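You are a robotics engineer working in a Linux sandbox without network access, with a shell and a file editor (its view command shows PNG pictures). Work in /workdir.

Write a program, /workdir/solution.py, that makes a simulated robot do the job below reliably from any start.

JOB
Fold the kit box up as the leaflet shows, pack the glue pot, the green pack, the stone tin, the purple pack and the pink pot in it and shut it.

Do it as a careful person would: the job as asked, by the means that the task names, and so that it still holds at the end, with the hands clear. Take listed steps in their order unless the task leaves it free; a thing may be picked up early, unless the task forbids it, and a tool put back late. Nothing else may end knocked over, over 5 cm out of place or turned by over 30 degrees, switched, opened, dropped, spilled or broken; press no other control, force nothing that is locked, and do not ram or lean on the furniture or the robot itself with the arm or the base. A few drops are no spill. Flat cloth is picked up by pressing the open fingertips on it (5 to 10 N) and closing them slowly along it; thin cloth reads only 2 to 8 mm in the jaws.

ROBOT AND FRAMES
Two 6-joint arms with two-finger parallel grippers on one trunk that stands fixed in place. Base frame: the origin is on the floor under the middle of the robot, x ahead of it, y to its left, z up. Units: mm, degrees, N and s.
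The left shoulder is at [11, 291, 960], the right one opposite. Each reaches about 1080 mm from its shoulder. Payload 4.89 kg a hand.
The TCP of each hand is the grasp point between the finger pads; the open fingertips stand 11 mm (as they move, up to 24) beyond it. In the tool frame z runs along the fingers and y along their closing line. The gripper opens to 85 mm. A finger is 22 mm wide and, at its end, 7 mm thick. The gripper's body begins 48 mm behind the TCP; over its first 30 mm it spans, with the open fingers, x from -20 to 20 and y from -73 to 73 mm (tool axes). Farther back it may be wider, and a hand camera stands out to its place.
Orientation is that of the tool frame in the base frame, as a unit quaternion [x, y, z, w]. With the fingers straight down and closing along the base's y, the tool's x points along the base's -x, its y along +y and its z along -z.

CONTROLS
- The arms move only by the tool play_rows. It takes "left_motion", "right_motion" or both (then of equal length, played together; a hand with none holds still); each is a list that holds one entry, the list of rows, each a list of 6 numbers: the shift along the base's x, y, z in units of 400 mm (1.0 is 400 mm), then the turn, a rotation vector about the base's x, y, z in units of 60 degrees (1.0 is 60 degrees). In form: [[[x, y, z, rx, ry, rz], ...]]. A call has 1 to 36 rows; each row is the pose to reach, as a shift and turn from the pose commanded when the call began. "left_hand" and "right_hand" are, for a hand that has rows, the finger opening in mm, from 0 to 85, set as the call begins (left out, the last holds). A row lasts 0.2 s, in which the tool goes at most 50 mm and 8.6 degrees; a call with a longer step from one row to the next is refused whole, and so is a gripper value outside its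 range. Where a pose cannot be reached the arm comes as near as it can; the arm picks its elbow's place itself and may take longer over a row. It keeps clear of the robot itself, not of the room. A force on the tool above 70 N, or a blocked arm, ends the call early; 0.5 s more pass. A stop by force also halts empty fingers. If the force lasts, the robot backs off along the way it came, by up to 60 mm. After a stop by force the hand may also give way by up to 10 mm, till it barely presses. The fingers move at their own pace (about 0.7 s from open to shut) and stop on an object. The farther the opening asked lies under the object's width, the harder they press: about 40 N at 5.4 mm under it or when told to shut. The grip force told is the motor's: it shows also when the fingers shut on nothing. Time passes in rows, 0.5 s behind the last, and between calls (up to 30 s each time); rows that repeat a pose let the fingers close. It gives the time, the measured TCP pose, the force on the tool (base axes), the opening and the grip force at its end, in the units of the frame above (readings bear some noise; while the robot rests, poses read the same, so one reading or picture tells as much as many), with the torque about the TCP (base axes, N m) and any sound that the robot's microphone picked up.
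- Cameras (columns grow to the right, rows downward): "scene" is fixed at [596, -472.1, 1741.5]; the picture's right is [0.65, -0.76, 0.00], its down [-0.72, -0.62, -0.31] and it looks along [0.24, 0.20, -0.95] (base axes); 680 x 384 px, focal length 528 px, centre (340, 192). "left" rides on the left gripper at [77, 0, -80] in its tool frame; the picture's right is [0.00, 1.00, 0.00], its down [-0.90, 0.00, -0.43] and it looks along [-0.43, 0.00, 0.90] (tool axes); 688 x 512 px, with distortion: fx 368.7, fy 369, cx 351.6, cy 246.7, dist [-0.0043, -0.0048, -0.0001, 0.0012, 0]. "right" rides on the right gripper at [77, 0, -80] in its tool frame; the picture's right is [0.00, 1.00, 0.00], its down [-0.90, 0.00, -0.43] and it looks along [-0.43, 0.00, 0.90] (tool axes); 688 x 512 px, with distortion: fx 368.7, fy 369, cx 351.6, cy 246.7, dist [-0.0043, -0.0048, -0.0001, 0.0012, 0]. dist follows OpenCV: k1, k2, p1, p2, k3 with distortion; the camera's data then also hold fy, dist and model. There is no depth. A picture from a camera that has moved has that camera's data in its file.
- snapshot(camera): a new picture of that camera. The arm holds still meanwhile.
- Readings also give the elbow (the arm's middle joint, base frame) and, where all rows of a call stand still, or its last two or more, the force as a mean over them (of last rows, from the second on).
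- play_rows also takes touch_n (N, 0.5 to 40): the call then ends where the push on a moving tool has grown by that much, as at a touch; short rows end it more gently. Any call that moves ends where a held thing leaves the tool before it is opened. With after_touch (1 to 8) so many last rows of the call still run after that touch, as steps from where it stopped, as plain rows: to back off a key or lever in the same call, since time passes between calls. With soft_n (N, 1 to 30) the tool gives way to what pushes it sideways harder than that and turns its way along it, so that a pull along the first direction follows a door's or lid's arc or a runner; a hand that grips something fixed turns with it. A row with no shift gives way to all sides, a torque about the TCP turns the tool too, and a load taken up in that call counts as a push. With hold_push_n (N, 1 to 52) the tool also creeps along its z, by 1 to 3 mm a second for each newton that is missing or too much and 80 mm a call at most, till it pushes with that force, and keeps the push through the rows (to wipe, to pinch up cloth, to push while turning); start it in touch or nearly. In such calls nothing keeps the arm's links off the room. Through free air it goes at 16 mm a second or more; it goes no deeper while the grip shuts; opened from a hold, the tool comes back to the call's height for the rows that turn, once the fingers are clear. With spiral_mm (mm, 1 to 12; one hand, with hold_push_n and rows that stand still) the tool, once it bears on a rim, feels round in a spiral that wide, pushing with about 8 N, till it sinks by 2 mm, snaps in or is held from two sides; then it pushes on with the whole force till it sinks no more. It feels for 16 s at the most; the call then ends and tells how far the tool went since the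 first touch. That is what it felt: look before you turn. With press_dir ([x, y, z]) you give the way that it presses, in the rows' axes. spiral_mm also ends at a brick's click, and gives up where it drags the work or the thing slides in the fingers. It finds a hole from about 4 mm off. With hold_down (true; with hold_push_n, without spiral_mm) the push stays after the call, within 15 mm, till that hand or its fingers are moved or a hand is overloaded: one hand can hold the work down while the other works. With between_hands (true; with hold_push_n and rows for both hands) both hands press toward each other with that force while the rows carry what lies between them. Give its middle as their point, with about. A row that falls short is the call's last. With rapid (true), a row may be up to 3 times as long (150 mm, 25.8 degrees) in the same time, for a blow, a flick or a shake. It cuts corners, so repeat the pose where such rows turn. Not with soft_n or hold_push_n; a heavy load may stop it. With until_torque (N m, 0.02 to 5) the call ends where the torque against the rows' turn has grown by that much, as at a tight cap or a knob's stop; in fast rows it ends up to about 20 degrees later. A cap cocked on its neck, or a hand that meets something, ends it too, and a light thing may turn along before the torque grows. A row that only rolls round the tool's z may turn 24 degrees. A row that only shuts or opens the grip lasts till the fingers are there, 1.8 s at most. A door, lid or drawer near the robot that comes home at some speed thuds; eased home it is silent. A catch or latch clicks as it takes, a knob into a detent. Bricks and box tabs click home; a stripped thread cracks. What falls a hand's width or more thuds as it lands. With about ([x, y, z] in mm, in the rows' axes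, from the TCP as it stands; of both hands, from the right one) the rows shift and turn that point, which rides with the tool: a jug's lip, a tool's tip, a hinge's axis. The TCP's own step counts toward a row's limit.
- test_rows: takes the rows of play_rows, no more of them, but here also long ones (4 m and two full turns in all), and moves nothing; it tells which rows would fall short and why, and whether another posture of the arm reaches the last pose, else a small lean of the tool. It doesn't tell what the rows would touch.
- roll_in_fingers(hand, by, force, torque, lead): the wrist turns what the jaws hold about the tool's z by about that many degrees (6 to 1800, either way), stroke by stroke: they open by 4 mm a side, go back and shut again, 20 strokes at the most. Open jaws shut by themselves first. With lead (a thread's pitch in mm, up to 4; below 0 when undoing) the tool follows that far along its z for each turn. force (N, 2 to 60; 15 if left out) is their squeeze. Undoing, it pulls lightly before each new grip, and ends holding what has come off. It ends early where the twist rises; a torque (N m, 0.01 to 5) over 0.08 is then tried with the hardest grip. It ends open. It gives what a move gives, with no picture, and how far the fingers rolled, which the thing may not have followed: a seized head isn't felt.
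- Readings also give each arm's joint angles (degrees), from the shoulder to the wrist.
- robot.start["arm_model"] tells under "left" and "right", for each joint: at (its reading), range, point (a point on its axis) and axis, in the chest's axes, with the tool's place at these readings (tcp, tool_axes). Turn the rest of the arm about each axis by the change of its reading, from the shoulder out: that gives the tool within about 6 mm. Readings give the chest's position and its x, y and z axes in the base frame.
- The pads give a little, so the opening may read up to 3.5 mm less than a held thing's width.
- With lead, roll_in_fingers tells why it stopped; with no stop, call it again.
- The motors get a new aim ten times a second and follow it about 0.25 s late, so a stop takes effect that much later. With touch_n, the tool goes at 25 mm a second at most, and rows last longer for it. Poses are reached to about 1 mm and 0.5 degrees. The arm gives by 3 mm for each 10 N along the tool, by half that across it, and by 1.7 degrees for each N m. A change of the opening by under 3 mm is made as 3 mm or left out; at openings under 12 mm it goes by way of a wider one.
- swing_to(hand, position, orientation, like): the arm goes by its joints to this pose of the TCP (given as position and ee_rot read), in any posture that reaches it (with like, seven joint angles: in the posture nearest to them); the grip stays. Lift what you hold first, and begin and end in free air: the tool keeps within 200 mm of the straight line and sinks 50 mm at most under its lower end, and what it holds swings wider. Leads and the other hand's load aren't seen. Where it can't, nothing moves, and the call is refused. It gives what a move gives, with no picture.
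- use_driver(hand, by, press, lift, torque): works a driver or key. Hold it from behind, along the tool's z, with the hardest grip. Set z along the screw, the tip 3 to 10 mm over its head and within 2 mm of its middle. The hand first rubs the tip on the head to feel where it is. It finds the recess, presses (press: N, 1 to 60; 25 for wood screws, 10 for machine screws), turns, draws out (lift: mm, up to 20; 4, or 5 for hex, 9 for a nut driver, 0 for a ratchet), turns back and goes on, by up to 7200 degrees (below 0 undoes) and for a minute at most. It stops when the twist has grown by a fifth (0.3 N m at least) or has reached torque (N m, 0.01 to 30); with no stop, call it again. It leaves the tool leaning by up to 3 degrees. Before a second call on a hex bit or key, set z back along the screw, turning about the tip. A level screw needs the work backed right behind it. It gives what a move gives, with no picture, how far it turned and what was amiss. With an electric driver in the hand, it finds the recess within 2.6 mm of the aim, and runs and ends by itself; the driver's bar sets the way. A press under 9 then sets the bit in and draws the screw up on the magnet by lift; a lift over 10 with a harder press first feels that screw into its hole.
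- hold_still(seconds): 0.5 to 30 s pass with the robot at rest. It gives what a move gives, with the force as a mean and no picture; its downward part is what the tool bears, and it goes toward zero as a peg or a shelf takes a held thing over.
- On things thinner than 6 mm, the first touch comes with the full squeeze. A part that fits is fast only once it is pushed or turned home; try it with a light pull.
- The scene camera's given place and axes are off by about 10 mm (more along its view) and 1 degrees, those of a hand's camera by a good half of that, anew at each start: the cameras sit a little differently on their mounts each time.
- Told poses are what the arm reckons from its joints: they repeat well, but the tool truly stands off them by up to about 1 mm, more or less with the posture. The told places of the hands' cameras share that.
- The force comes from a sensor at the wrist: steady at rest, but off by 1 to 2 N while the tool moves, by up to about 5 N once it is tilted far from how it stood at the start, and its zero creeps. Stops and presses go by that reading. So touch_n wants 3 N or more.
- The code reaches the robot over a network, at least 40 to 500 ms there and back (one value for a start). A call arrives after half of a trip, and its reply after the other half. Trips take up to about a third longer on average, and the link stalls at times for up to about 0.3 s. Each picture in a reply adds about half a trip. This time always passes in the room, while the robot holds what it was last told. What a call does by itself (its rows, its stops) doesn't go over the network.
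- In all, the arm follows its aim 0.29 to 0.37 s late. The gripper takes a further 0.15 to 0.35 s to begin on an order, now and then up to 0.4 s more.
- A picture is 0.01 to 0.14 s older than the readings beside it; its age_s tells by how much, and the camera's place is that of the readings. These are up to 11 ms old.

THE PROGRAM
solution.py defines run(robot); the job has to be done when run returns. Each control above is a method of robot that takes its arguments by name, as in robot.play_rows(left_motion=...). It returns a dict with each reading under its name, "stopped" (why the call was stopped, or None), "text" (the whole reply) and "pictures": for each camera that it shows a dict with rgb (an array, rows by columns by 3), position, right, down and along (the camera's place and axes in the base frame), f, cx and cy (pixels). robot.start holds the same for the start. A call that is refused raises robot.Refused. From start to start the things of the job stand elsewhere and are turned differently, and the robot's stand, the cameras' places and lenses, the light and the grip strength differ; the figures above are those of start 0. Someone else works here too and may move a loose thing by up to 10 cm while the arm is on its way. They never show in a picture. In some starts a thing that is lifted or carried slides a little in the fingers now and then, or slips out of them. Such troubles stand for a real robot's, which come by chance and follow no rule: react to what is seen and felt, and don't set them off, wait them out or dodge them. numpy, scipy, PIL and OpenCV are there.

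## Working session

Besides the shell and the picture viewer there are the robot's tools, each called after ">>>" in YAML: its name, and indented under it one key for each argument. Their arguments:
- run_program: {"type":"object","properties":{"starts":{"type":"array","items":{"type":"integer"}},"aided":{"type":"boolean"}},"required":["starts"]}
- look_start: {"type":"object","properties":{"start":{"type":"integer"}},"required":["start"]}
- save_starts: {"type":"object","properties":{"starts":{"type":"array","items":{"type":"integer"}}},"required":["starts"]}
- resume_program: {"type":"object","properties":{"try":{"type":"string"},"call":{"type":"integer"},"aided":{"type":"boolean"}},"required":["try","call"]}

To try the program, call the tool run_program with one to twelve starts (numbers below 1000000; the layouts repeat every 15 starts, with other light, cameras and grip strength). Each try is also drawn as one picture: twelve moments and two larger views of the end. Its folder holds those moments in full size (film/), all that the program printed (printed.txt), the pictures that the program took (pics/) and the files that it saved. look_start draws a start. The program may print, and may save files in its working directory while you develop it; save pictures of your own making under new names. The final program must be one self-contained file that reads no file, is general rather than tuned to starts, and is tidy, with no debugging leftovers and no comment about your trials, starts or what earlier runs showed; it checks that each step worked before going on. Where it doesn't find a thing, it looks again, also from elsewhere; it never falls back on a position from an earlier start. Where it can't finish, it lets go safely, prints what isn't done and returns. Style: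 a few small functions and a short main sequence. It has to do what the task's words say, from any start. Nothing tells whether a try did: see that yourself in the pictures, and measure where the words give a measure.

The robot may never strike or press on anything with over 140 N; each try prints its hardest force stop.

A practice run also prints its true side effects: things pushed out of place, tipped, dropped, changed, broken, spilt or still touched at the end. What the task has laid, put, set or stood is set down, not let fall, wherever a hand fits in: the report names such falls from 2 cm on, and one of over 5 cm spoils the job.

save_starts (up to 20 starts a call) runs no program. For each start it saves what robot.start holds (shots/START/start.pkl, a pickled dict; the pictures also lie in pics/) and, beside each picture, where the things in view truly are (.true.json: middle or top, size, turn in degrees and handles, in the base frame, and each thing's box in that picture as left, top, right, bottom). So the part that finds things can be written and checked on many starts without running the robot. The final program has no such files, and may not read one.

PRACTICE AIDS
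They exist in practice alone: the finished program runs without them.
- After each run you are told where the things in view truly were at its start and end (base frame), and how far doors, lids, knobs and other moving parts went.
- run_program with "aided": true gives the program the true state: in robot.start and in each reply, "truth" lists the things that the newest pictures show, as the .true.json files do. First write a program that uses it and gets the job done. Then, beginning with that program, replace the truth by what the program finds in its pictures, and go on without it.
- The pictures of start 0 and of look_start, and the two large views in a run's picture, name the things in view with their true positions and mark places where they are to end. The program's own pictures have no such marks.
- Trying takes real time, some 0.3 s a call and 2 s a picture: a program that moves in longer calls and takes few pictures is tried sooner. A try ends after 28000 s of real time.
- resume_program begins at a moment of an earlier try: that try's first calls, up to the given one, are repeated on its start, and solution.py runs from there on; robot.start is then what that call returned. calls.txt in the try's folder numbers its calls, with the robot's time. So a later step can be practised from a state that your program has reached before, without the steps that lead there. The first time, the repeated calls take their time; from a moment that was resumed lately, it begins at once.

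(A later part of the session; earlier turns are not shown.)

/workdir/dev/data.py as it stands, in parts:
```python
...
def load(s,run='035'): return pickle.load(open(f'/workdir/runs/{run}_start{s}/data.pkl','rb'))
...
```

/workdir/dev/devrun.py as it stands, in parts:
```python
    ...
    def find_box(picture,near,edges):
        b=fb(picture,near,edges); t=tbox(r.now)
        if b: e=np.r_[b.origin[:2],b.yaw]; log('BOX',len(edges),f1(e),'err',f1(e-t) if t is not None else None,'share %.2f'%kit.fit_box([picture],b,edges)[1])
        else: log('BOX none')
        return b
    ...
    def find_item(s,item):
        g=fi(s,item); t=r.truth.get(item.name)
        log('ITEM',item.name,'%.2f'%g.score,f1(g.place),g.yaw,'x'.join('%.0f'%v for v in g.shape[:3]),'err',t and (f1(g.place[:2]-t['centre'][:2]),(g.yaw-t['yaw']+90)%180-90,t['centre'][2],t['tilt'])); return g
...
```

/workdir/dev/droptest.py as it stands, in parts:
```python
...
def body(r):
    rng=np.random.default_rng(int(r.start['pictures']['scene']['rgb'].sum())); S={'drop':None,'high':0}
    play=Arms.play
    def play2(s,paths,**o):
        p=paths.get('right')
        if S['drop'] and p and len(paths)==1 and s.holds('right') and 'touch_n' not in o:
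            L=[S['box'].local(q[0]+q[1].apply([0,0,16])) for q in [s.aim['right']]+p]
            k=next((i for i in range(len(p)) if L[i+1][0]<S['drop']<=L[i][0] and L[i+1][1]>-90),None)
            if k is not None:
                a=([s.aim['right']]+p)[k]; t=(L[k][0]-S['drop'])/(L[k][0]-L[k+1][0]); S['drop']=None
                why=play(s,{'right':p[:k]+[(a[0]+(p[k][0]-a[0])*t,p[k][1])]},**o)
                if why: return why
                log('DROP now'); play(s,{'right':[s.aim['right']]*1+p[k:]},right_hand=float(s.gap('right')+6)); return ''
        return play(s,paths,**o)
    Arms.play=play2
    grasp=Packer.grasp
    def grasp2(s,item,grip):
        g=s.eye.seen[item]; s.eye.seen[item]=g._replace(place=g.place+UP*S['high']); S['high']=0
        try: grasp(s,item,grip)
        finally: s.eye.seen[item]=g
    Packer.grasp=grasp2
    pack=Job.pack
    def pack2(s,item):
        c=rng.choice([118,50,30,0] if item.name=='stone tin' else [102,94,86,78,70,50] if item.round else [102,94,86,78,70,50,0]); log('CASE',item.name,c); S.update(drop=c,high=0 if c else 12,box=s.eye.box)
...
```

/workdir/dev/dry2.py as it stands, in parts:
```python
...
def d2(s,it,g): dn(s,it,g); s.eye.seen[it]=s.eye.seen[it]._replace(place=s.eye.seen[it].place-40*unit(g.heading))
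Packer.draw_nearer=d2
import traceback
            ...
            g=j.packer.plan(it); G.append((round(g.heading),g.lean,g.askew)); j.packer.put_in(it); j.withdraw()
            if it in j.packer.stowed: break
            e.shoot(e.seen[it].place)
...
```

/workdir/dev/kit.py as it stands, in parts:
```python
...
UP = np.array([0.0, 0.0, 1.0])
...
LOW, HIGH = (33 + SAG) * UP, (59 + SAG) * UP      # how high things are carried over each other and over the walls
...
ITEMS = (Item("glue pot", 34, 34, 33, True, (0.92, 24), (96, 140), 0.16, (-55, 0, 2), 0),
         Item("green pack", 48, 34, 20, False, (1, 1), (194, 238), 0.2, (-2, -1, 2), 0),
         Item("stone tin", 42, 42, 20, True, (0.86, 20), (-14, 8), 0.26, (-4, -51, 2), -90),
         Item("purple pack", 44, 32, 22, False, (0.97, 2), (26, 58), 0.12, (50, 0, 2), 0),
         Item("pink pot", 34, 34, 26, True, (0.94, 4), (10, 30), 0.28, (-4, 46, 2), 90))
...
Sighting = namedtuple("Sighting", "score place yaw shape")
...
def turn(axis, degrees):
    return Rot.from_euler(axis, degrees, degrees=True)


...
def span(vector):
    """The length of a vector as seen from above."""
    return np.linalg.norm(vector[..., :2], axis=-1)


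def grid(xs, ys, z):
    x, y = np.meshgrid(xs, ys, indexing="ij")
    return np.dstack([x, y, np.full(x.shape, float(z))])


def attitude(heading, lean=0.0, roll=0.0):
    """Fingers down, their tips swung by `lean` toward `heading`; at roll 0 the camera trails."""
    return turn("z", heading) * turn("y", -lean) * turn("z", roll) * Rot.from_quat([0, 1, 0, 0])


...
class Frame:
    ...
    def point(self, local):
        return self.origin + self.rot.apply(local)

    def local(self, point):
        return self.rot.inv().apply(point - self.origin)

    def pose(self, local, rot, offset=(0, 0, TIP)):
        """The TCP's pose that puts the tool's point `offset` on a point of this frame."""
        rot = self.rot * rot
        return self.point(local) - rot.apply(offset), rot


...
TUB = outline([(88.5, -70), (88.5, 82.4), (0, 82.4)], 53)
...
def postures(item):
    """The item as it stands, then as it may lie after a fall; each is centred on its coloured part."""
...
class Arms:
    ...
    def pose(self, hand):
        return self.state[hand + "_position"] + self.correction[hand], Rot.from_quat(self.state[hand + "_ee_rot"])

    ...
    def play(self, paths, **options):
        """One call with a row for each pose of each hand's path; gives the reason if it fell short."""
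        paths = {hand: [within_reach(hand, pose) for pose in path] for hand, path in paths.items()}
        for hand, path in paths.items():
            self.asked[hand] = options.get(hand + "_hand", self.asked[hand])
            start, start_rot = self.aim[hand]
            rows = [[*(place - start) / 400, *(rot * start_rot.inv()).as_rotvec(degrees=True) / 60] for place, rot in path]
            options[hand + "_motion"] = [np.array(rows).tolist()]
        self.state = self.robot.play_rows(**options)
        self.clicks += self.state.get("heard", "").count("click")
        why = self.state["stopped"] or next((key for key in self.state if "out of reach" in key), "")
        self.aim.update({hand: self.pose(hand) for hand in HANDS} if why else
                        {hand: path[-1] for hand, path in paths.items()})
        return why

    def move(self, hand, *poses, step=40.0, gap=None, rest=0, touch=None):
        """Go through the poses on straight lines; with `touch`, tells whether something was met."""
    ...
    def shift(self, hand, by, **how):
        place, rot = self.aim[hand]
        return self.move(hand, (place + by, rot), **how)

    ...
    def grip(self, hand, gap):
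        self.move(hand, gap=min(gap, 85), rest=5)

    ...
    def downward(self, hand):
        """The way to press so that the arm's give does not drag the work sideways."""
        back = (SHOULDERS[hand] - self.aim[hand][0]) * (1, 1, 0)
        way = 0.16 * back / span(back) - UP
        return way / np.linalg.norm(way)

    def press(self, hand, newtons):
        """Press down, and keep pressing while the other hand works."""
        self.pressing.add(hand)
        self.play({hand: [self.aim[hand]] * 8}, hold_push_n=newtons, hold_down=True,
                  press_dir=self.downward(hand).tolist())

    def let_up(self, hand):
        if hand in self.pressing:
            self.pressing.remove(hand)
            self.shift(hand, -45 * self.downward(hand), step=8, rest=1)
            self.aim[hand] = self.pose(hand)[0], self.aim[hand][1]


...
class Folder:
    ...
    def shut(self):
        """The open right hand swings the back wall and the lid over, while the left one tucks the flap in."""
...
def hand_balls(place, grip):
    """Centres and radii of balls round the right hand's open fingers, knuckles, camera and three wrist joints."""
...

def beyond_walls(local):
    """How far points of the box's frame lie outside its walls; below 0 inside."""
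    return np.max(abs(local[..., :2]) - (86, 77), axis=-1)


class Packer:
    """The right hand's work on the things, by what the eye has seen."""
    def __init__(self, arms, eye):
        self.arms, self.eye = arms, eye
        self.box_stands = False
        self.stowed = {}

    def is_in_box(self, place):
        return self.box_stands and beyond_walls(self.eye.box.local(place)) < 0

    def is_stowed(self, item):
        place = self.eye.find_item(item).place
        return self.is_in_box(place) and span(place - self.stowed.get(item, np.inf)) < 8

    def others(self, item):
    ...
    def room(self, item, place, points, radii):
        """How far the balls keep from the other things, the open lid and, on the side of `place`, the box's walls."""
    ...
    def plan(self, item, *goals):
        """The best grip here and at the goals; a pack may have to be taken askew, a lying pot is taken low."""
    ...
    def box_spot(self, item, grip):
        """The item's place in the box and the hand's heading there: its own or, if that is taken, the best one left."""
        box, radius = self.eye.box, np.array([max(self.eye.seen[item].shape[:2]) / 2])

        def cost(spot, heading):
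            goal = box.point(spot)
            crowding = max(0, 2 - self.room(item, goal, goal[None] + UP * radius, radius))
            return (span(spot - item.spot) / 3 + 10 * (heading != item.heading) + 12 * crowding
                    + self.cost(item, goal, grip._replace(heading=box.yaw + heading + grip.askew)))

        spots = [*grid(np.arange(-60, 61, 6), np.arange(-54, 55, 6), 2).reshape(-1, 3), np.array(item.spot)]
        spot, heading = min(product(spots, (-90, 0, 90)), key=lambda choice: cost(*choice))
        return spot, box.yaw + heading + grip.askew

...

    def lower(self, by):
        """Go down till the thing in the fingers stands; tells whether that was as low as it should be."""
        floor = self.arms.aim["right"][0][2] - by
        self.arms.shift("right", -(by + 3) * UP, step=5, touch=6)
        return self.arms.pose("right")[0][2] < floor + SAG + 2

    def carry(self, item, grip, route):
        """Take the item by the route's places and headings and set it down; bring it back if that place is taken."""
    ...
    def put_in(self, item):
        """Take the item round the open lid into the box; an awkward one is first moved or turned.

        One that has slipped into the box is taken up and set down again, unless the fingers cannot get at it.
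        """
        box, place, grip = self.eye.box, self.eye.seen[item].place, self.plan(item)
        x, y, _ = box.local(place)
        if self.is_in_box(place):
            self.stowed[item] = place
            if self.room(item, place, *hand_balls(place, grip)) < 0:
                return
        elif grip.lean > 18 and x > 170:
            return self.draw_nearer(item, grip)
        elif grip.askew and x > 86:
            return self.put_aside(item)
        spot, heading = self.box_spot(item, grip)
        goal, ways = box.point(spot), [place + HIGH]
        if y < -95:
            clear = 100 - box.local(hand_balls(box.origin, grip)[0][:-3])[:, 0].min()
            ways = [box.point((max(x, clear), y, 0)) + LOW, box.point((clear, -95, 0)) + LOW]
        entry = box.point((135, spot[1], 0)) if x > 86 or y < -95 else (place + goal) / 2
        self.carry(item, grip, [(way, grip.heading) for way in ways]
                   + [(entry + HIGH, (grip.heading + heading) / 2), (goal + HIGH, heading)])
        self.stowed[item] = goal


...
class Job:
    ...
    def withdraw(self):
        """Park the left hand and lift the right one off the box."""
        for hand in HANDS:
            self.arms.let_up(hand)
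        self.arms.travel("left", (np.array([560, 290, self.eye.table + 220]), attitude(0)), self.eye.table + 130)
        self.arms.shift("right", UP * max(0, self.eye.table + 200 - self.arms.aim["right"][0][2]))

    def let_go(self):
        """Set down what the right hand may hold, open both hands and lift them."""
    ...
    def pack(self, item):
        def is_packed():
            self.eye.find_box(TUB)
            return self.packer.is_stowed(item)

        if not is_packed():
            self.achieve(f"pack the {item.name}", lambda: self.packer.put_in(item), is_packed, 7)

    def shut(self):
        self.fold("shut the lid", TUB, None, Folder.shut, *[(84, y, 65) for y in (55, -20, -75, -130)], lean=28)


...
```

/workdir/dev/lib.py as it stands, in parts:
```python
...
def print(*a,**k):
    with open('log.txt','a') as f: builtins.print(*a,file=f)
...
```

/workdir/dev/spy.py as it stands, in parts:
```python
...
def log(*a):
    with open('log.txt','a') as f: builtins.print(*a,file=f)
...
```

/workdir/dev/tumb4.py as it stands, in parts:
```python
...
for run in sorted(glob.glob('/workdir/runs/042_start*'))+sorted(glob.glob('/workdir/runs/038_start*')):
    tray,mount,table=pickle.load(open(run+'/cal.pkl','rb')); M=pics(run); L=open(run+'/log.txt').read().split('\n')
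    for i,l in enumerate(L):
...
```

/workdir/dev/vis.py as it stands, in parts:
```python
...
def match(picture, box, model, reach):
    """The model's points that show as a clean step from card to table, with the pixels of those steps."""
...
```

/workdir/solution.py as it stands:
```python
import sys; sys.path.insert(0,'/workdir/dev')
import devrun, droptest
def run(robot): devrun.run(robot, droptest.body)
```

```bash
cd /workdir; cp dev/kit_v3.py solution.py
for f in runs/03[6-9]*/log.txt runs/04[23]*/log.txt; do awk -v f=$f '/left the tool/ && /R\[/ && !/ L\[/ {g=$0; sub(/.* g/,"",g); if (prev ~ /g[2-5][0-9]\/[0-9]/) print f, "|", substr(pp,1,48), "|", substr(prev,1,62), "|", substr($0,1,92)} /^[0-9]/{pp=prev; prev=$0}' $f; done | sed 's/runs\///; s/\/log.txt//; s/F\[[^]]*\]//g; s/stopped in//; s/(right.*//' | head -50
```

```text
038_start35 | 373 950s R[977.8 -157.3 783.6]  g | 374 952s R[977.8 -157.4 783.6]  g34/21   |  | 375 954s R[974.6 -157.7 822.0]  g30/0  row 6 
038_start35 | 442 1086s R[952.7 -334.9 769.9]   | 443 1088s R[952.5 -334.9 814.1]  g44/12   |  | 444 1092s R[806.9 -105.2 834.9]  g40/0  row 15 
038_start39 | 453 1107s R[1020.7 -265.6 771.1]  | 454 1109s R[1013.8 -266.1 813.9]  g44/7   |  | 455 1111s R[955.0 -185.9 813.0]  g40/0  row 5 
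038_start42 | 447 1081s R[1011.2 -291.0 775.2]  | 448 1083s R[1011.3 -291.0 775.3]  g34/21   |  | 449 1085s R[1006.8 -292.1 819.6]  g30/0  row 6 
042_start62 | 541 1292s R[769.8 -46.0 826.2]  g | 542 1298s R[697.4 -68.3 853.5]  g36/16   | LS=8 | 543 1302s R[698.4 -68.2 795.2]  g36/17  row 13 
042_start63 | 491 1129s R[969.9 -287.9 770.4]  | 492 1131s R[969.1 -287.3 821.7]  g32/11   |  | 493 1133s R[928.0 -194.3 821.8]  g28/0  row 6 
042_start64 | 485 1267s R[993.4 -259.8 771.0]   | 486 1270s R[989.7 -260.4 821.2]  g42/20   |  | 487 1272s R[910.2 -139.6 822.9]  g38/0  row 8 
042_start64 | 702 1712s R[949.1 -386.5 773.8]   | 703 1719s R[949.1 -386.4 773.9]  g33/5  WALL21  | 704 1722s R[948.6 -386.1 825.8]  g30/0  row 7 
042_start65 | 391 1013s R[973.4 -264.5 768.7]  | 392 1015s R[971.2 -264.8 819.9]  g48/8   |  | 393 1018s R[853.2 -67.9 839.1]  g44/0  row 11 
042_start66 | 57 137s R[975.9 -460.1 775.0]  g | 58 139s R[974.2 -453.8 826.7]  g33/5  WALL10 | | 59 141s R[949.4 -353.2 826.4]  g30/0  row 5 
042_start66 | 567 1354s R[1001.2 -360.2 768.8]   | 568 1356s R[998.7 -358.2 820.5]  g44/8   |  | 569 1358s R[953.5 -238.5 820.0]  g40/0  row 7 
042_start66 | 645 1546s R[977.7 -291.1 770.0]   | 646 1549s R[975.8 -290.0 821.6]  g44/8   |  | 647 1552s R[881.2 -101.1 831.1]  g40/0  row 11 
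042_start67 | 513 1269s R[994.9 -400.0 786.5]  g | 514 1272s R[994.8 -399.9 786.7]  g34/19  WALL13  | 515 1274s R[992.9 -399.9 838.1]  g30/0  row 7 
042_start69 | 395 989s R[917.6 -183.9 783.5]   | 396 992s R[917.6 -183.9 783.9]  g28/2   |  | 397 993s R[917.5 -183.9 784.2]  g24/0  row 2 
043_start70 | 521 1228s R[928.1 -226.9 769.9]  | 522 1231s R[928.3 -226.7 821.9]  g32/16   | LS | 523 1232s R[905.4 -148.1 820.5]  g28/0  row 5 
043_start73 | 496 1167s R[963.9 -276.8 771.0]   | 497 1169s R[962.8 -277.1 822.6]  g41/18   |  | 498 1172s R[887.5 -126.0 829.7]  g38/0  row 9 
043_start74 | 411 1148s R[982.4 -196.8 772.1]  | 412 1151s R[978.1 -194.7 823.1]  g34/11   |  | 413 1154s R[790.5 -49.5 848.6]  g30/0  row 14 
043_start74 | 443 1223s R[912.0 -372.0 768.9]   g41/17   |  | 445 1229s R[907.4 -152.9 819.9]  g38/0  row 11 
043_start74 | 475 1305s R[998.0 -293.1 770.6]  | 476 1308s R[994.7 -295.6 822.4]  g44/11   |  | 477 1312s R[778.7 -49.9 849.3]  g40/0  row 17 
043_start75 | 491 1265s R[926.5 -404.9 826.7]   g50/0  WALL15  | 493 1270s R[926.7 -407.9 785.8]  g28/0  row 4 
043_start75 | 526 1348s R[1000.7 -385.9 775.1]   g34/18  WALL2 | 528 1354s R[900.2 -115.9 830.4]  g30/0  row 14 
043_start76 | 573 1320s R[987.0 -335.3 775.2]  | 574 1322s R[984.4 -335.0 826.7]  g34/6   |  | 575 1324s R[919.4 -166.3 826.4]  g30/0  row 9 
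```

```bash
cd /workdir; for s in 70 71 72 73 74 75 76 77 78 79; do echo "=== $s"; sed -n '/CASE/,$p' runs/043_start$s/log.txt | python3 -c "
import sys,re,numpy as np
box=None;line=''
for l in sys.stdin:
    m=re.match(r'BOX \d+ \[(\S+) (\S+) (\S+)\]',l)
    if m: box=[float(v) for v in m.groups()]
    if l.startswith('CASE'): print(line); line=l[5:].strip()+':'; first=True
    m=re.match(r'ITEM \w+ \w+ (\S+) \[(\S+) (\S+) \S+\] (\S+) (\S+) err .*?, (\S+), (\d+)\)',l)
    if m:
        if first: first=False; continue
        z=(float(m[2])-box[0]+1j*(float(m[3])-box[1]))*np.exp(-1j*np.radians(box[2])); line+=f' ({z.real:.0f},{z.imag:.0f}) {m[5]}@{m[4]} t{m[7]}'
    m=re.match(r'SPOT \w+ \w+ \[\s*(\S+)\s+(\S+).*\] (\S+)',l)
    if m and 'DROP' in line: line+=f' ->[{m[1]},{m[2]}]h{m[3]}'
    if l.startswith('DROP'): line+=' DROP'
    if 'fingers\' way' in l: line+=' BLOCKED'
print(line)
" | tail -5; done
```

```text
=== 70
glue pot 70: DROP (51,-1) 34x57x34@-86 t88 ->[-55,0]h1 (-54,0) 34x57x34@-90 t88
green pack 70: DROP (42,2) 48x34x20@80 t180 ->[6.,0.]h1 (6,1) 48x34x20@-90 t180
stone tin 0: (201,-36) 42x42x20@0 t0 (-4,-53) 42x42x20@0 t0
purple pack 70: (216,-149) 44x32x22@4 t0 (51,-0) 44x32x22@0 t0
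pink pot 86: DROP (76,45) 34x30x34@-86 t88 (76,45) 34x30x34@-86 t88
=== 71
glue pot 70: DROP (66,2) 34x34x33@0 t0 ->[-55,0]h0 (-55,1) 34x34x33@0 t0
green pack 94: DROP (135,14) 48x34x20@-78 t180 ->[-2,-1]h0 (-2,-0) 48x34x20@-90 t180
stone tin 0: (266,-183) 42x42x20@0 t0 (-4,-52) 42x42x20@0 t0
purple pack 50: DROP (51,1) 44x32x22@-4 t0 ->[50,0]h0 (50,0) 44x32x22@0 t0
pink pot 102: DROP (190,47) 34x34x26@0 t180 ->[-4,46]h90 (-4,47) 34x34x26@0 t180
=== 72
glue pot 94: DROP (130,-0) 34x57x34@88 t88 ->[-55,0]h1 (-57,-0) 34x57x34@-88 t88
green pack 86: DROP (92,31) 48x34x20@-80 t1 ->[-2,-1]h1 BLOCKED (90,31) 48x34x20@-82 t1 ->[-2,-1]h-1 BLOCKED (111,-18) 48x21x34@88 t90 ->[0.,0.]h-2 (-0,0) 48x21x34@88 t90
stone tin 118: DROP (119,-53) 42x42x20@0 t0 ->[24.,-54.]h-92 (22,-55) 42x42x20@0 t0
purple pack 86: DROP (71,-7) 24x32x44@-8 t90 ->[50,0]h-2 (49,-1) 24x32x44@0 t90
pink pot 94: DROP (150,39) 34x34x26@0 t180 ->[-4,46]h88 (-3,47) 34x34x26@0 t180
=== 73
glue pot 86: DROP (59,3) 34x57x34@-88 t88 ->[-55,0]h1 (-56,-0) 34x57x34@-90 t88
green pack 78: DROP (74,3) 21x34x48@-4 t90 (74,4) 21x34x48@0 t90
stone tin 0: (260,-234) 42x42x20@0 t0 (216,-109) 42x42x20@0 t0 (-2,-50) 42x42x20@0 t0
purple pack 50: DROP (35,1) 24x32x44@0 t90 ->[42.,0.]h1 (43,1) 24x32x44@2 t90
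pink pot 86: DROP (76,46) 34x30x34@-86 t87 (76,46) 34x30x34@-88 t87
=== 74
glue pot 102: DROP (120,7) 34x57x34@86 t88 ->[-55,0]h1 (-57,3) 34x57x34@-86 t88
green pack 70: (140,2) 48x34x20@-18 t0 (-1,1) 48x34x20@0 t0
stone tin 50: (227,-165) 42x42x20@0 t0 (-4,-50) 42x42x20@0 t0
purple pack 50: (131,3) 44x32x22@-72 t0 (48,1) 44x32x22@-90 t0
pink pot 50: DROP (51,53) 34x30x34@56 t0 (51,53) 34x30x34@56 t0
=== 75
glue pot 50: DROP (50,1) 34x34x33@0 t0 ->[-55,0]h1 (-56,0) 34x34x33@0 t0
green pack 50: DROP (51,-1) 48x34x20@-4 t0 ->[-2,-1]h1 (-3,-1) 48x34x20@0 t0
stone tin 50: DROP (50,-52) 42x42x20@0 t0 (51,-52) 42x42x20@0 t0
purple pack 0: (223,-363) 44x32x22@88 t0 (48,12) 44x32x22@0 t0
pink pot 70: (273,-95) 34x34x26@0 t87 (-7,46) 34x34x26@0 t87
=== 76
glue pot 78: DROP (54,-1) 34x57x34@-82 t88 ->[-55,0]h1 (-58,1) 34x57x34@88 t88
green pack 78: DROP (71,48) 48x21x34@-90 t90 (71,48) 48x21x34@88 t90
stone tin 118: DROP (116,-51) 42x42x20@0 t0 ->[-4,-51]h-89 (-4,-53) 42x42x20@0 t0
purple pack 86: DROP (78,-4) 24x32x44@2 t90 (78,-4) 24x32x44@4 t90
pink pot 78: (265,-175) 34x34x26@0 t0 (-3,46) 34x34x26@0 t0
=== 77
glue pot 78: DROP (60,26) 34x57x34@-86 t88 ->[-55,0]h1 (-57,3) 34x57x34@88 t88
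green pack 86: DROP (88,30) 48x34x20@-78 t1 ->[-2,-1]h1 BLOCKED (87,31) 48x34x20@-80 t1 ->[0.,0.]h-1 BLOCKED (122,-14) 48x21x34@84 t90 ->[0.,0.]h-1 (-0,-0) 48x21x34@88 t90
stone tin 50: DROP (50,-55) 42x42x20@0 t0 (50,-56) 42x42x20@0 t0
purple pack 70: DROP (58,29) 44x24x32@-86 t90 ->[48.,18.]h-1 (48,18) 44x24x32@-90 t90
pink pot 78: DROP (72,56) 34x30x34@84 t88 (72,56) 34x30x34@84 t88
=== 78
glue pot 70: DROP (69,3) 34x34x33@0 t0 ->[-55,0]h0 (-56,2) 34x34x33@0 t0
green pack 0: (227,-149) 48x34x20@52 t0 (-1,0) 48x34x20@-90 t0
stone tin 118: DROP (110,-56) 42x42x20@0 t0 ->[-4,-51]h-90 (-3,-50) 42x42x20@0 t0
purple pack 70: DROP (33,0) 44x32x22@0 t146 ->[50,0]h0 (40,0) 44x32x22@0 t180 ->[50,0]h0 (51,1) 44x32x22@0 t180
pink pot 50: DROP (51,49) 34x30x34@56 t0 ->[-4,46]h90 (-3,43) 34x34x26@0 t0
=== 79
glue pot 86: DROP (107,-1) 34x34x33@0 t1 ->[-55,0]h1 (-48,3) 34x57x34@-88 t88
green pack 70: DROP (15,12) 48x34x20@-2 t180 ->[6.,0.]h1 (7,-1) 48x34x20@0 t180
stone tin 0: (292,-219) 42x42x20@0 t0 (-5,-53) 42x42x20@0 t0
purple pack 102: DROP (137,-9) 44x32x22@68 t1 ->[60.,0.]h1 (61,-1) 44x32x22@-90 t180
pink pot 70: DROP (68,49) 34x30x34@50 t0 (68,49) 34x30x34@52 t0
```

```bash
cd /workdir; cp dev/kit.py dev/kit_v5.py; grep -n -B4 -A3 "RESULT ok pink" runs/043_start76/log.txt | cut -c1-120; grep -n -B3 -A2 "RESULT ok pink" runs/043_start73/log.txt | cut -c1-120; sed -n 1,3p runs/043_start76/calls.txt | cut -c1-200; cat dev/look52.py | head -20
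```

```text
627-BOX 116 [700.1 -47.1 0.8] err [0.1 0.8 0.1] share 0.98
628-597 1372s R[724.7 -1.5 1028.9] F[-0.6 1.0 0.8] g85/0   | RS=89 LS=89 RF=90 LF=90 LB=85 FW=90 WT=82 IW=97 @700,-48,74
629-ITEM pink pot 0.94 [696.2 -1.6 741.9] 0 34x34x26 err ('[0.2 0.4]', 48.0, 756.0, 0)
630-## Done: pack the pink pot
631:RESULT ok pink pot 78
632-599 1374s R[684.9 11.6 1025.3] F[-0.3 1.4 1.2] g85/0   | RS=89 LS=89 RF=90 LF=90 RB=85 FW=90 WT=82 IW=97 @700,-48,74
633-BOX 116 [700.0 -47.1 0.9] err [0.1 0.7 0.2] share 0.97
634-601 1378s R[726.2 -359.6 971.8] F[-0.7 0.5 0.6] g85/0   | RB=85 LB=85 BW=35 FL=63 RW=96 LW=97 @700,-48,741,1,t0
640-616 1395s R[782.7 52.6 1020.4] F[-0.1 -0.1 0.2] g85/0   | LS=89 RF=90 LF=90 LB=85 FW=90 WT=84 IW=95 @701,-48,741,1,t
641-ITEM pink pot 0.84 [777.6 0.2 742.5] -88 34x30x34 err ('[5.6 1.2]', 1.0, 759.0, 87)
642-## Done: pack the pink pot
643:RESULT ok pink pot 86
644-618 1400s R[687.4 12.3 1026.0] F[1.0 0.0 0.2] g85/0   | RS=89 LS=89 RF=90 LF=90 RB=85 FW=90 WT=84 IW=95 @701,-48,741
645-BOX 116 [702.5 -46.9 1.0] err [1.1 1.5 -0.0] share 0.98
1 2.2 s play_rows
2 3.1 s play_rows
3 6.4 s play_rows
import kit, pickle, numpy as np, cv2
from kit import *
from spy import log, f1
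def show(r,tag):
    for n in ('purple pack','kit box','glue pot'):
        t=r.now.get(n); log(tag,n,t and {k:t[k] for k in ('centre','yaw','tilt')})
def body(r):
    j=Job(r); a=j.arms; e=j.eye
    log('start',f1(a.pose('right')[0]),a.pose('right')[1].apply([[0,0,1],[1,0,0]]).round(2).tolist(),a.gap('right'),r.start['right_finger_force']); show(r,'s')
    it=ITEMS[3]; box=Frame(702,-47,740.5,1); z=a.pose('right')[1].apply([0,0,1]); x=a.pose('right')[1].apply([1,0,0])
    grip=Grip(np.degrees(np.arctan2(-x[1],-x[0])),round(np.degrees(np.arccos(-z[2]))),32,0); log(grip)
    goal=box.point(it.spot); clear=100-box.local(hand_balls(grip_pose(it,box.origin,grip),grip.width)[0][:-3])[:,0].min(); place=box.point((clear,-95,0))
    route=[(place+LOW,grip.heading),(place+(goal-place)*10/span(goal-place)+HIGH,grip.heading),((place+goal)/2+HIGH,(grip.heading+1)/2),(goal+HIGH,1)]
    a.asked['right']=28
    r.snapshot(camera='right'); show(r,'lifted')
    for k,(p,h) in enumerate(route):
        a.move('right',grip_pose(it,p,grip._replace(heading=h)),step=25); r.snapshot(camera='right'); log('nominal bottom',f1(p)); show(r,k)
```

```bash
cd /workdir/dev; python3 - <<'EOF'
s=open('kit.py').read()
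def rep(a,b):
    global s
    assert s.count(a)==1,(s.count(a),a); s=s.replace(a,b)
rep('''    def press(self, hand, newtons):
        """Press down, and keep pressing while the other hand works."""
        self.pressing.add(hand)
        self.play({hand: [self.aim[hand]] * 8}, hold_push_n=newtons, hold_down=True,
                  press_dir=self.downward(hand).tolist())
''','''    def press(self, hand, newtons, drag=0):
        """Press down, if need be dragging the work, and keep pressing while the other hand works."""
        place, rot = self.aim[hand]
        self.pressing.add(hand)
        self.play({hand: [(place + drag * k, rot) for k in np.linspace(0, 1, 8)]}, hold_push_n=newtons, hold_down=True,
                  press_dir=self.downward(hand).tolist())
''')
rep('''            rows = [[*(place - start) / 400, *(rot * start_rot.inv()).as_rotvec(degrees=True) / 60] for place, rot in path]
''','''            rows = [[*(place - start) / 400, *(rot * start_rot.inv()).as_rotvec(degrees=True) / 60]
                    for place, rot in path]
''')
rep('''def beyond_walls(local):
    """How far points of the box's frame lie outside its walls; below 0 inside."""
    return np.max(abs(local[..., :2]) - (86, 77), axis=-1)
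''','''def footprint(place, yaw, shape):
    """The corners and the middles of the sides of the rectangle that a thing takes up."""
    points = grid((-1, 0, 1), (-1, 0, 1), 0).reshape(-1, 3) * shape[:3] / 2
    return place + turn("z", 0 if shape.round else yaw).apply(points)


def beyond_walls(local):
    """How far points of the box's frame lie outside its walls; below 0 inside."""
    return np.max(abs(local[..., :2]) - (86, 77), axis=-1)


def in_lids_way(local):
    """How far points of the box's frame reach into the room that the lid's wings and flap need."""
    return np.max(abs(local[..., :2] + (0, 4)) - (76, 72))
''')
rep('''    def is_stowed(self, item):
        place = self.eye.find_item(item).place
        return self.is_in_box(place) and span(place - self.stowed.get(item, np.inf)) < 8
''','''    def lets_lid_shut(self, item):
        return in_lids_way(self.eye.box.local(footprint(*self.eye.seen[item][1:]))) < 3

    def is_left_as_it_was(self, item):
        return span(self.eye.seen[item].place - self.left_at.get(item, np.inf)) < 8
''')
rep('''        self.stowed = {}
''','''        self.left_at = {}
''')
rep('''        box, radius = self.eye.box, np.array([max(self.eye.seen[item].shape[:2]) / 2])

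        def cost(spot, heading):
            goal = box.point(spot)
            crowding = max(0, 2 - self.room(item, goal, goal[None] + UP * radius, radius))
            return (span(spot - item.spot) / 3 + 10 * (heading != item.heading) + 12 * crowding
                    + self.cost(item, goal, grip._replace(heading=box.yaw + heading + grip.askew)))
''','''        box, (_, _, yaw, shape) = self.eye.box, self.eye.seen[item]

        def cost(spot, heading):
            goal, there = box.point(spot), grip._replace(heading=box.yaw + heading + grip.askew)
            points = footprint(goal, yaw + there.heading - grip.heading, shape)
            crowding = max(0, 3 - self.room(item, goal, points, 0)) + 2 * max(0, in_lids_way(box.local(points)))
            return span(spot - item.spot) / 3 + 10 * (heading != item.heading) + 12 * crowding + self.cost(item, goal, there)
''')
rep('''    def lower(self, by):
''','''    def draw_from_wall(self, item):
        """Draw an item that the fingers cannot get round toward the middle of the box, with their tips on its top."""
        box, (_, place, _, shape) = self.eye.box, self.eye.seen[item]
        top = np.clip(box.local(place), (-68, -58, 0), (68, 54, 0)) + UP * shape.height
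        self.arms.move("right", box.pose(top + HIGH, attitude(0)), box.pose(top + 15 * UP, attitude(0)), gap=0)
        self.arms.shift("right", -30 * UP, step=3, touch=3)
        self.arms.press("right", 5, box.rot.apply(top * (-1, -1, 0)) * 30 / span(top))
        self.arms.let_up("right")

    def lower(self, by):
''')
rep('''        """Take the item round the open lid into the box; an awkward one is first moved or turned.

        One that has slipped into the box is taken up and set down again, unless the fingers cannot get at it.
        """
''','''        """Take the item round the open lid into the box; an awkward one is first moved or turned.

        One that has slipped into the box is set down anew or, if the fingers cannot get at it, cleared of the walls.
        """
''')
rep('''            self.stowed[item] = place
            if self.room(item, place, *hand_balls(place, grip)) < 0:
                return
''','''            is_hemmed_in = self.is_left_as_it_was(item) or self.room(item, place, *hand_balls(place, grip)) < 1
            if is_hemmed_in and beyond_walls(box.local(place)) > -40:
                return self.draw_from_wall(item)
            self.left_at[item] = place
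            if is_hemmed_in:
                return
''')
rep('''        self.stowed[item] = goal
''','''        self.left_at[item] = goal
''')
rep('''            return self.packer.is_stowed(item)
''','''            self.eye.find_item(item)
            return self.packer.is_left_as_it_was(item) and self.packer.lets_lid_shut(item)
''')
open('kit.py','w').write(s)
EOF
cat > dragtest.py <<'EOF'
"""practice only: resume with things against the walls"""
import kit, numpy as np, pickle
from kit import *
from spy import log, f1
RUN='/workdir/runs/043_start76'
def job(r):
    j=Job(r); e=j.eye; e.tray,e.mount,e.table=pickle.load(open(RUN+'/cal.pkl','rb')); e.box=Frame(700,-47,e.table,1); j.packer.box_stands=True
    bs=Packer.box_spot
    def bs2(s,item,grip):
        v=bs(s,item,grip); log('SPOT',item.name,v[0],round(v[1])); return v
    Packer.box_spot=bs2
    dw=Packer.draw_from_wall
    def dw2(s,item): log('DRAG',item.name); dw(s,item)
    Packer.draw_from_wall=dw2
    e.find_box(TUB)
    for it in ITEMS: e.seen.setdefault(it,Sighting(1,e.box.point((40,0,0)),0,next(postures(it)))); e.find_item(it)
    return j
def body(r):
    j=job(r)
    for it in (ITEMS[3],ITEMS[1]):
        log('CASE',it.name)
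        try: j.pack(it); log('RESULT ok')
        except Stuck as x: log('RESULT FAIL',x)
    j.shut()
EOF
cat > ../solution.py <<'EOF'
import sys; sys.path.insert(0,'/workdir/dev')
import devrun, dragtest
def run(robot): devrun.run(robot, dragtest.body)
EOF
sed -i 's/j.packer.stowed/j.packer.left_at/' dry2.py; sed -i 's/^Packer.draw_nearer=d2/Packer.draw_nearer=d2\ndw=Packer.draw_from_wall\ndef d3(s,it): dw(s,it); p=s.eye.seen[it].place; v=(s.eye.box.origin-p)*(1,1,0); s.eye.seen[it]=s.eye.seen[it]._replace(place=p+25*v\/span(v))\nPacker.draw_from_wall=d3/' dry2.py
python3 dry2.py 1 24; python3 dry.py 0
```

```text
stone tin [42. 40. 42.] [0. 0.] [1055.    8.] -74 [(26, 45, 10), (6, 39, -10), (16, 24, 0), (16, 15, 0)] [('lid', -39)] (['d2', 'draw_nearer', 'shift'], [994.0, -21.0, 772.0])
pink pot [34 34 26] [0. 0.] [ 822. -243.] 66 [(140, 18, 0)] [('lid', -5)] (['put_in', 'carry', 'grasp'], [826.0, -247.0, 774.0])
glue pot [34. 57. 34.] [-0.  0.] [1015. -154.] 46 [(46, 27, 0), (46, 15, 0)] [('lid', 0)] (['d2', 'draw_nearer', 'shift'], [984.0, -186.0, 771.0])
glue pot [57. 34. 34.] [13. -0.] [832. -54.] 30 [(30, 0, 0)] [] (['carry', 'release', 'grip'], [660.0, -48.0, 768.0])
glue pot [57. 34. 34.] [13. -0.] [ 972. -132.] -16 [(-16, 15, 0)] [] (['put_in', 'carry', 'grasp'], [968.0, -131.0, 773.0])
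pink pot [34. 30. 34.] [ 19. -21.] [730.  -1.] -40 [(50, 0, 0), (50, 0, 0)] [] (['put_in', 'd3', 'draw_from_wall'], [714.0, -26.0, 783.0])
[[-55.0, 0.0], [-2.0, -1.0], [-4.0, -51.0], [50.0, 0.0], [-4.0, 46.0]]
0 344 []
```

>>> resume_program:
  try: "043_start76"
  call: 598
  aided: true

```text
start 76: the program ran to its end; ended at 1656 s after 161 calls; force stops 0; side effects: none; picture: runs/044_start76/film.png
truly, at the start (base frame, mm): kit box middle [785.0, -156.0, 741.0], turned 172.0 degrees; glue pot middle [944.0, -353.0, 756.0], turned 32.0 degrees; kit box inside top [784.0, -158.0, 742.0], turned 172.0 degrees; green pack middle [914.0, -478.0, 750.0], turned -158.0 degrees; stone tin middle [991.0, -15.0, 750.0], turned 121.0 degrees; purple pack middle [985.0, -139.0, 751.0], turned -157.0 degrees; pink pot middle [981.0, -473.0, 753.0], turned 58.0 degrees; brown tray middle [730.0, 153.0, 751.0], turned -90.0 degrees; kit box right front ear middle [688.0, -35.0, 741.0], turned to -0.0 degrees (shut 90.0, open 0.0); kit box right lid wing middle [654.0, -353.0, 741.0], turned to 0.0 degrees (shut 90.0, open 0.0); kit box right side middle [673.0, -141.0, 741.0], turned to -0.0 degrees (shut 90.0, open 0.0); kit box right back ear middle [659.0, -246.0, 741.0], turned to 0.0 degrees (shut 90.0, open 0.0); kit box inner wall middle [807.0, 7.0, 741.0], turned to -0.0 degrees (shut 90.0, open 0.0); kit box wall top middle [803.0, -21.0, 741.0], turned to -0.0 degrees (shut 90.0, open 0.0); ring stand middle [757.0, 296.0, 763.0], turned 0.0 degrees; kit box front wall middle [799.0, -50.0, 741.0], turned to -0.0 degrees (shut 90.0, open 0.0)
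truly, at the end (base frame, mm): kit box middle [698.0, -50.0, 741.0], turned -178.0 degrees; glue pot middle [651.0, -53.0, 759.0], turned 85.0 degrees; kit box inside top [698.0, -51.0, 742.0], turned -178.0 degrees; stone tin middle [696.0, -102.0, 752.0], turned -9.0 degrees; purple pack middle [731.0, -54.0, 753.0], turned -1.0 degrees; kit box lid middle [698.0, -54.0, 792.0], turned to 91.8 degrees (shut 90.0, open 0.0); kit box right lid wing middle [618.0, -54.0, 771.0], turned to 96.0 degrees (shut 90.0, open 0.0); kit box right back ear middle [643.0, -130.0, 768.0], turned to 89.6 degrees (shut 90.0, open 0.0); kit box right side middle [611.0, -53.0, 768.0], turned to 89.4 degrees (shut 90.0, open 0.0); kit box back wall middle [701.0, -130.0, 768.0], turned to 89.9 degrees (shut 90.0, open 0.0); kit box wall top middle [695.0, 28.0, 794.0], turned to 82.3 degrees (shut 90.0, open 0.0); kit box right front ear middle [638.0, 26.0, 768.0], turned to 89.6 degrees (shut 90.0, open 0.0); kit box lid flap middle [695.0, 22.0, 767.0], turned to 88.4 degrees (shut 90.0, open 0.0); kit box inner wall middle [695.0, 25.0, 769.0], turned to 96.8 degrees (shut 90.0, open 0.0); kit box left back ear middle [759.0, -126.0, 768.0], turned to 89.6 degrees (shut 90.0, open 0.0); kit box front wall middle [695.0, 31.0, 768.0], turned to 89.5 degrees (shut 90.0, open 0.0)
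truly, parts that move: kit box right front ear turns from 90 (shut) to 0 (open) degrees: -0 at the start, -53 to 140.4 on the way, 89.6 at the end; kit box right lid wing turns from 90 (shut) to 0 (open) degrees: 0 at the start, 0 to 162 on the way, 96 at the end; kit box right side turns from 90 (shut) to 0 (open) degrees: -0 at the start, -0.1 to 154.1 on the way, 89.4 at the end; kit box right back ear turns from 90 (shut) to 0 (open) degrees: 0 at the start, -52.9 to 142.9 on the way, 89.6 at the end; kit box inner wall turns from 90 (shut) to 0 (open) degrees: -0 at the start, -0 to 141.9 on the way, 96.8 at the end; kit box wall top turns from 90 (shut) to 0 (open) degrees: -0 at the start, -0 to 83.5 on the way, 82.3 at the end; kit box front wall turns from 90 (shut) to 0 (open) degrees: -0 at the start, -0 to 90.5 on the way, 89.5 at the end; kit box lid turns from 90 (shut) to 0 (open) degrees: 0 at the start, -1.2 to 91.8 on the way, 91.8 at the end
Done: pack the purple pack
Done: pack the green pack
Done: shut the lid
```

```bash
cd /workdir; sed -n '/CASE/,$p' runs/044_start76/log.txt | grep -v "g85/0" | sed 's/| .*@/@/; s/|.*//' | cut -c1-150 | sed -n '1,75p'
```

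```text
CASE purple pack
BOX 116 [700.3 -46.8 0.8] err [0.3 1.1 0.2] share 0.96
ITEM purple pack 0.85 [777.3 -46.5 741.9] 0 24x32x44 err ('[3.3 1.5]', 84.0, 764.0, 90)
PLAN purple pack Grip(heading=0, lean=0, width=np.float64(32.0), height=np.float64(26.999999999999993), askew=0) []
DRAG purple pack
57 1457s R[768.0 -46.2 823.4] F[-0.2 0.2 0.7] g0/17   @700,-48,741,1,t0
58 1459s R[767.6 -46.3 810.0] F[-0.3 0.0 2.0] g0/11 stopped in row 7 (right hand): the force on the tool changed  
59 1462s R[738.1 -46.7 811.0] F[0.3 0.5 1.0] g0/17   @700,-48,741,1,t0
60 1464s R[743.7 -43.2 854.8] F[-0.3 0.8 0.3] g0/17   
61 1465s L[560.0 289.9 961.2] F[1.3 0.4 -0.3] g0/16   
62 1466s R[743.8 -43.3 940.6] F[-0.1 0.4 0.7] g0/17   @700,-48,741,1,t0
BOX 116 [700.4 -47.1 0.8] err [0.5 0.8 0.2] share 1.00
ITEM purple pack 0.93 [741.5 -46.6 741.9] 0 44x32x22 err ('[1.5 1.4]', 0.0, 753.0, 180)
PLAN purple pack Grip(heading=0, lean=0, width=np.int64(32), height=5, askew=0) []
SPOT purple pack [36.  0.  2.] 1
67 1474s R[741.8 -46.4 814.8] F[-0.3 0.7 0.8] g50/0   @700,-48,741,1,t0
68 1477s R[742.1 -46.6 770.0] F[0.4 0.4 1.0] g50/0   
69 1479s R[742.0 -46.6 769.9] F[0.4 0.6 0.9] g32/8   
70 1482s R[741.9 -46.5 821.6] F[0.1 0.6 0.2] g32/8   
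71 1483s R[736.4 -46.0 848.9] F[-0.1 0.4 0.0] g32/8   @700,-48,741,1,t0
72 1487s R[736.4 -46.3 769.8] F[0.1 0.3 1.0] g32/8 stopped in row 17 (right hand): the force on the tool change  
73 1489s R[736.4 -46.3 769.8] F[-0.2 0.3 0.9] g44/0   
74 1491s R[736.7 -46.4 839.5] F[-0.1 0.2 0.3] g44/0   
75 1492s L[560.1 290.0 961.0] F[1.1 0.6 0.1] g0/16   
76 1494s R[736.7 -46.5 941.3] F[-0.3 0.1 0.1] g44/0   @700,-48,741,1,t0
BOX 116 [700.2 -47.1 0.7] err [0.2 0.8 0.1] share 1.00
ITEM purple pack 0.94 [735.3 -46.4 741.9] 2 44x32x22 err ('[0.3 0.6]', 1.0, 753.0, 180)
## Done: pack the purple pack
RESULT ok
CASE green pack
BOX 116 [700.1 -47.0 0.8] err [0.1 0.8 0.1] share 0.99
ITEM green pack 0.92 [770.9 2.2 741.9] 88 48x21x34 err ('[2.9 2.2]', -1.0, 759.0, 90)
PLAN green pack Grip(heading=-2, lean=0, width=np.float64(48.0), height=np.float64(17.000000000000007), askew=0) []
DRAG green pack
95 1522s R[768.0 2.2 813.5] F[0.2 0.3 1.5] g0/17   @700,-48,741,1,t0
96 1524s R[767.6 1.9 799.8] F[0.1 0.4 1.5] g0/14 stopped in row 7 (right hand): the force on the tool changed  
97 1526s R[743.4 -15.2 799.7] F[1.4 2.2 3.8] g0/17   @697,-52,741,2,t0
98 1528s R[748.9 -12.1 842.8] F[0.2 0.5 0.2] g0/17   
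99 1530s L[560.1 290.0 961.0] F[1.2 0.6 0.1] g0/16   
100 1531s R[748.9 -12.3 941.3] F[0.0 -0.2 0.1] g0/18   @697,-52,741,2,t0
BOX 116 [697.6 -50.7 2.5] err [0.3 0.9 0.2] share 0.89
ITEM green pack 0.91 [748.3 -15.0 741.9] -90 48x21x34 err ('[2.3 -0.0]', -1.0, 759.0, 90)
PLAN green pack Grip(heading=-90, lean=0, width=np.float64(20.999999999999993), height=np.float64(17.000000000000007), askew=0) []
SPOT green pack [48. 42.  2.] 3
115 1557s R[748.6 -15.4 827.9] F[0.2 0.4 1.0] g39/0   @697,-52,741,2,t0
116 1560s R[748.4 -14.7 782.7] F[-0.1 0.5 1.2] g39/0   @698,-51,741,2,t0
117 1562s R[748.5 -14.7 782.8] F[0.2 0.5 0.9] g20/5   
118 1564s R[748.3 -15.0 834.8] F[0.1 0.7 -0.2] g20/6   
119 1568s R[743.8 -6.9 861.4] F[0.5 0.7 0.4] g20/4   
120 1572s R[744.0 -7.1 782.6] F[-0.1 0.3 1.4] g20/5 stopped in row 17 (right hand): the force on the tool change  
121 1574s R[744.0 -7.1 782.6] F[0.0 0.6 1.0] g32/0   
122 1576s R[743.7 -6.9 853.2] F[0.0 0.4 0.1] g32/0   
123 1577s L[560.1 290.1 961.1] F[0.8 0.7 0.0] g0/16   
124 1579s R[743.9 -6.8 941.7] F[0.1 0.7 0.3] g32/0   @698,-51,741,2,t0
BOX 116 [698.1 -50.6 2.4] err [0.0 0.7 0.1] share 0.94
ITEM green pack 0.85 [742.3 -0.4 741.9] 8 48x34x20 err ('[-1.7 6.6]', 6.0, 759.0, 90)
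## Done: pack the green pack
RESULT ok
BOX 116 [698.1 -50.5 2.4] err [0.1 0.8 0.1] share 0.92
141 1606s L[693.9 41.6 860.8] F[0.7 0.9 1.1] g0/17  WALL17 @698,-51,741,2,t0
142 1606s L[694.1 42.7 830.5] F[0.9 1.2 0.9] g0/16  WALL17 
143 1608s L[694.2 42.6 815.3] F[1.1 0.7 0.8] g0/16  WALL17 
144 1610s L[694.6 43.8 813.3] F[-0.4 2.4 14.3] g0/11  WALL17 
148 1624s L[699.1 39.7 850.8] F[0.9 0.8 0.3] g0/16   @698,-51,741,2,t0
149 1625s L[692.6 92.5 839.4] F[0.8 1.0 0.6] g0/16   
151 1632s L[694.6 29.6 842.0] F[1.2 3.3 0.4] g0/11   @698,-51,741,2,t0
152 1633s L[694.7 31.2 826.8] F[0.7 2.8 1.5] g0/11   @698,-51,741,2,t0
153 1635s R[700.6 -97.2 803.3] F[1.8 -1.1 6.6] g86/0   @698,-50,741,2,t0
154 1637s L[693.1 71.4 837.1] F[1.0 1.0 0.6] g0/17   @698,-50,741,2,t0
158 1653s L[559.9 290.2 960.3] F[1.1 0.9 0.0] g0/16   @698,-50,741,2,t0
BARE ((84, 55, 65), (84, -20, 65), (84, -75, 65), (84, -130, 65)) True RS=89 RF=90 RB=90 WT=82 IW=97 BW=90 LID=92 FL=88 RW=96 @698,-50,741,2,t0
## Done: shut the lid
END 1655.9
```

```bash
cd /workdir/dev; python3 - <<'EOF'
s=open('kit.py').read()
def rep(a,b):
    global s
    assert s.count(a)==1,(s.count(a),a); s=s.replace(a,b)
rep('''            if is_hemmed_in and beyond_walls(box.local(place)) > -40:
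                return self.draw_from_wall(item)
            self.left_at[item] = place
            if is_hemmed_in:
                return
''','''            self.left_at[item] = place
            if is_hemmed_in:
                return self.draw_from_wall(item) if beyond_walls(box.local(place)) > -40 else None
''')
rep('''            return span(spot - item.spot) / 3 + 10 * (heading != item.heading) + 12 * crowding + self.cost(item, goal, there)
''','''            change = span(spot - item.spot) / 3 + 10 * (heading != item.heading)
            return change + 12 * crowding + self.cost(item, goal, there)
''')
open('kit.py','w').write(s)
s=open('droptest.py').read()
a=s.index('    play=Arms.play'); b=s.index('    grasp=Packer.grasp')
t=open('dragtest.py').read()
t=t[:t.index('def body')]+"def body(r):\n    S={'drop':None}\n"+s[a:b]+'''    j=job(r); P=j.packer; e=j.eye
    def pack(it,c):
        log('CASE',it.name,c); S.update(drop=c,box=e.box)
        try: j.pack(it); log('RESULT ok')
        except Stuck as x: log('RESULT FAIL',x); j.let_go(); j.withdraw()
        S['drop']=None
    def out(it,at=(200,-20,0)):
        try:
            p=e.find_item(it).place; g=P.plan(it); q=e.box.point(at); P.carry(it,g,[(p+HIGH,g.heading),(q+HIGH,0)]); P.left_at.pop(it,None)
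        except Stuck as x: log('OUT FAIL',x); j.let_go()
        j.withdraw()
    G,N,T,U,K=ITEMS
    pack(U,0); out(U,(220,-130,0)); pack(N,0)
    for it,c in CASES(G,N,T,U,K):
        if P.is_in_box(e.seen[it].place): out(it)
        pack(it,c)
    j.shut()
def CASES(G,N,T,U,K): return [(T,50),(T,62),(U,78),(K,70),(K,78),(K,86),(K,50),(U,86)]
'''
open('dragtest.py','w').write(t)
EOF
python3 -c "import dragtest"
```

```text
(no output)
```

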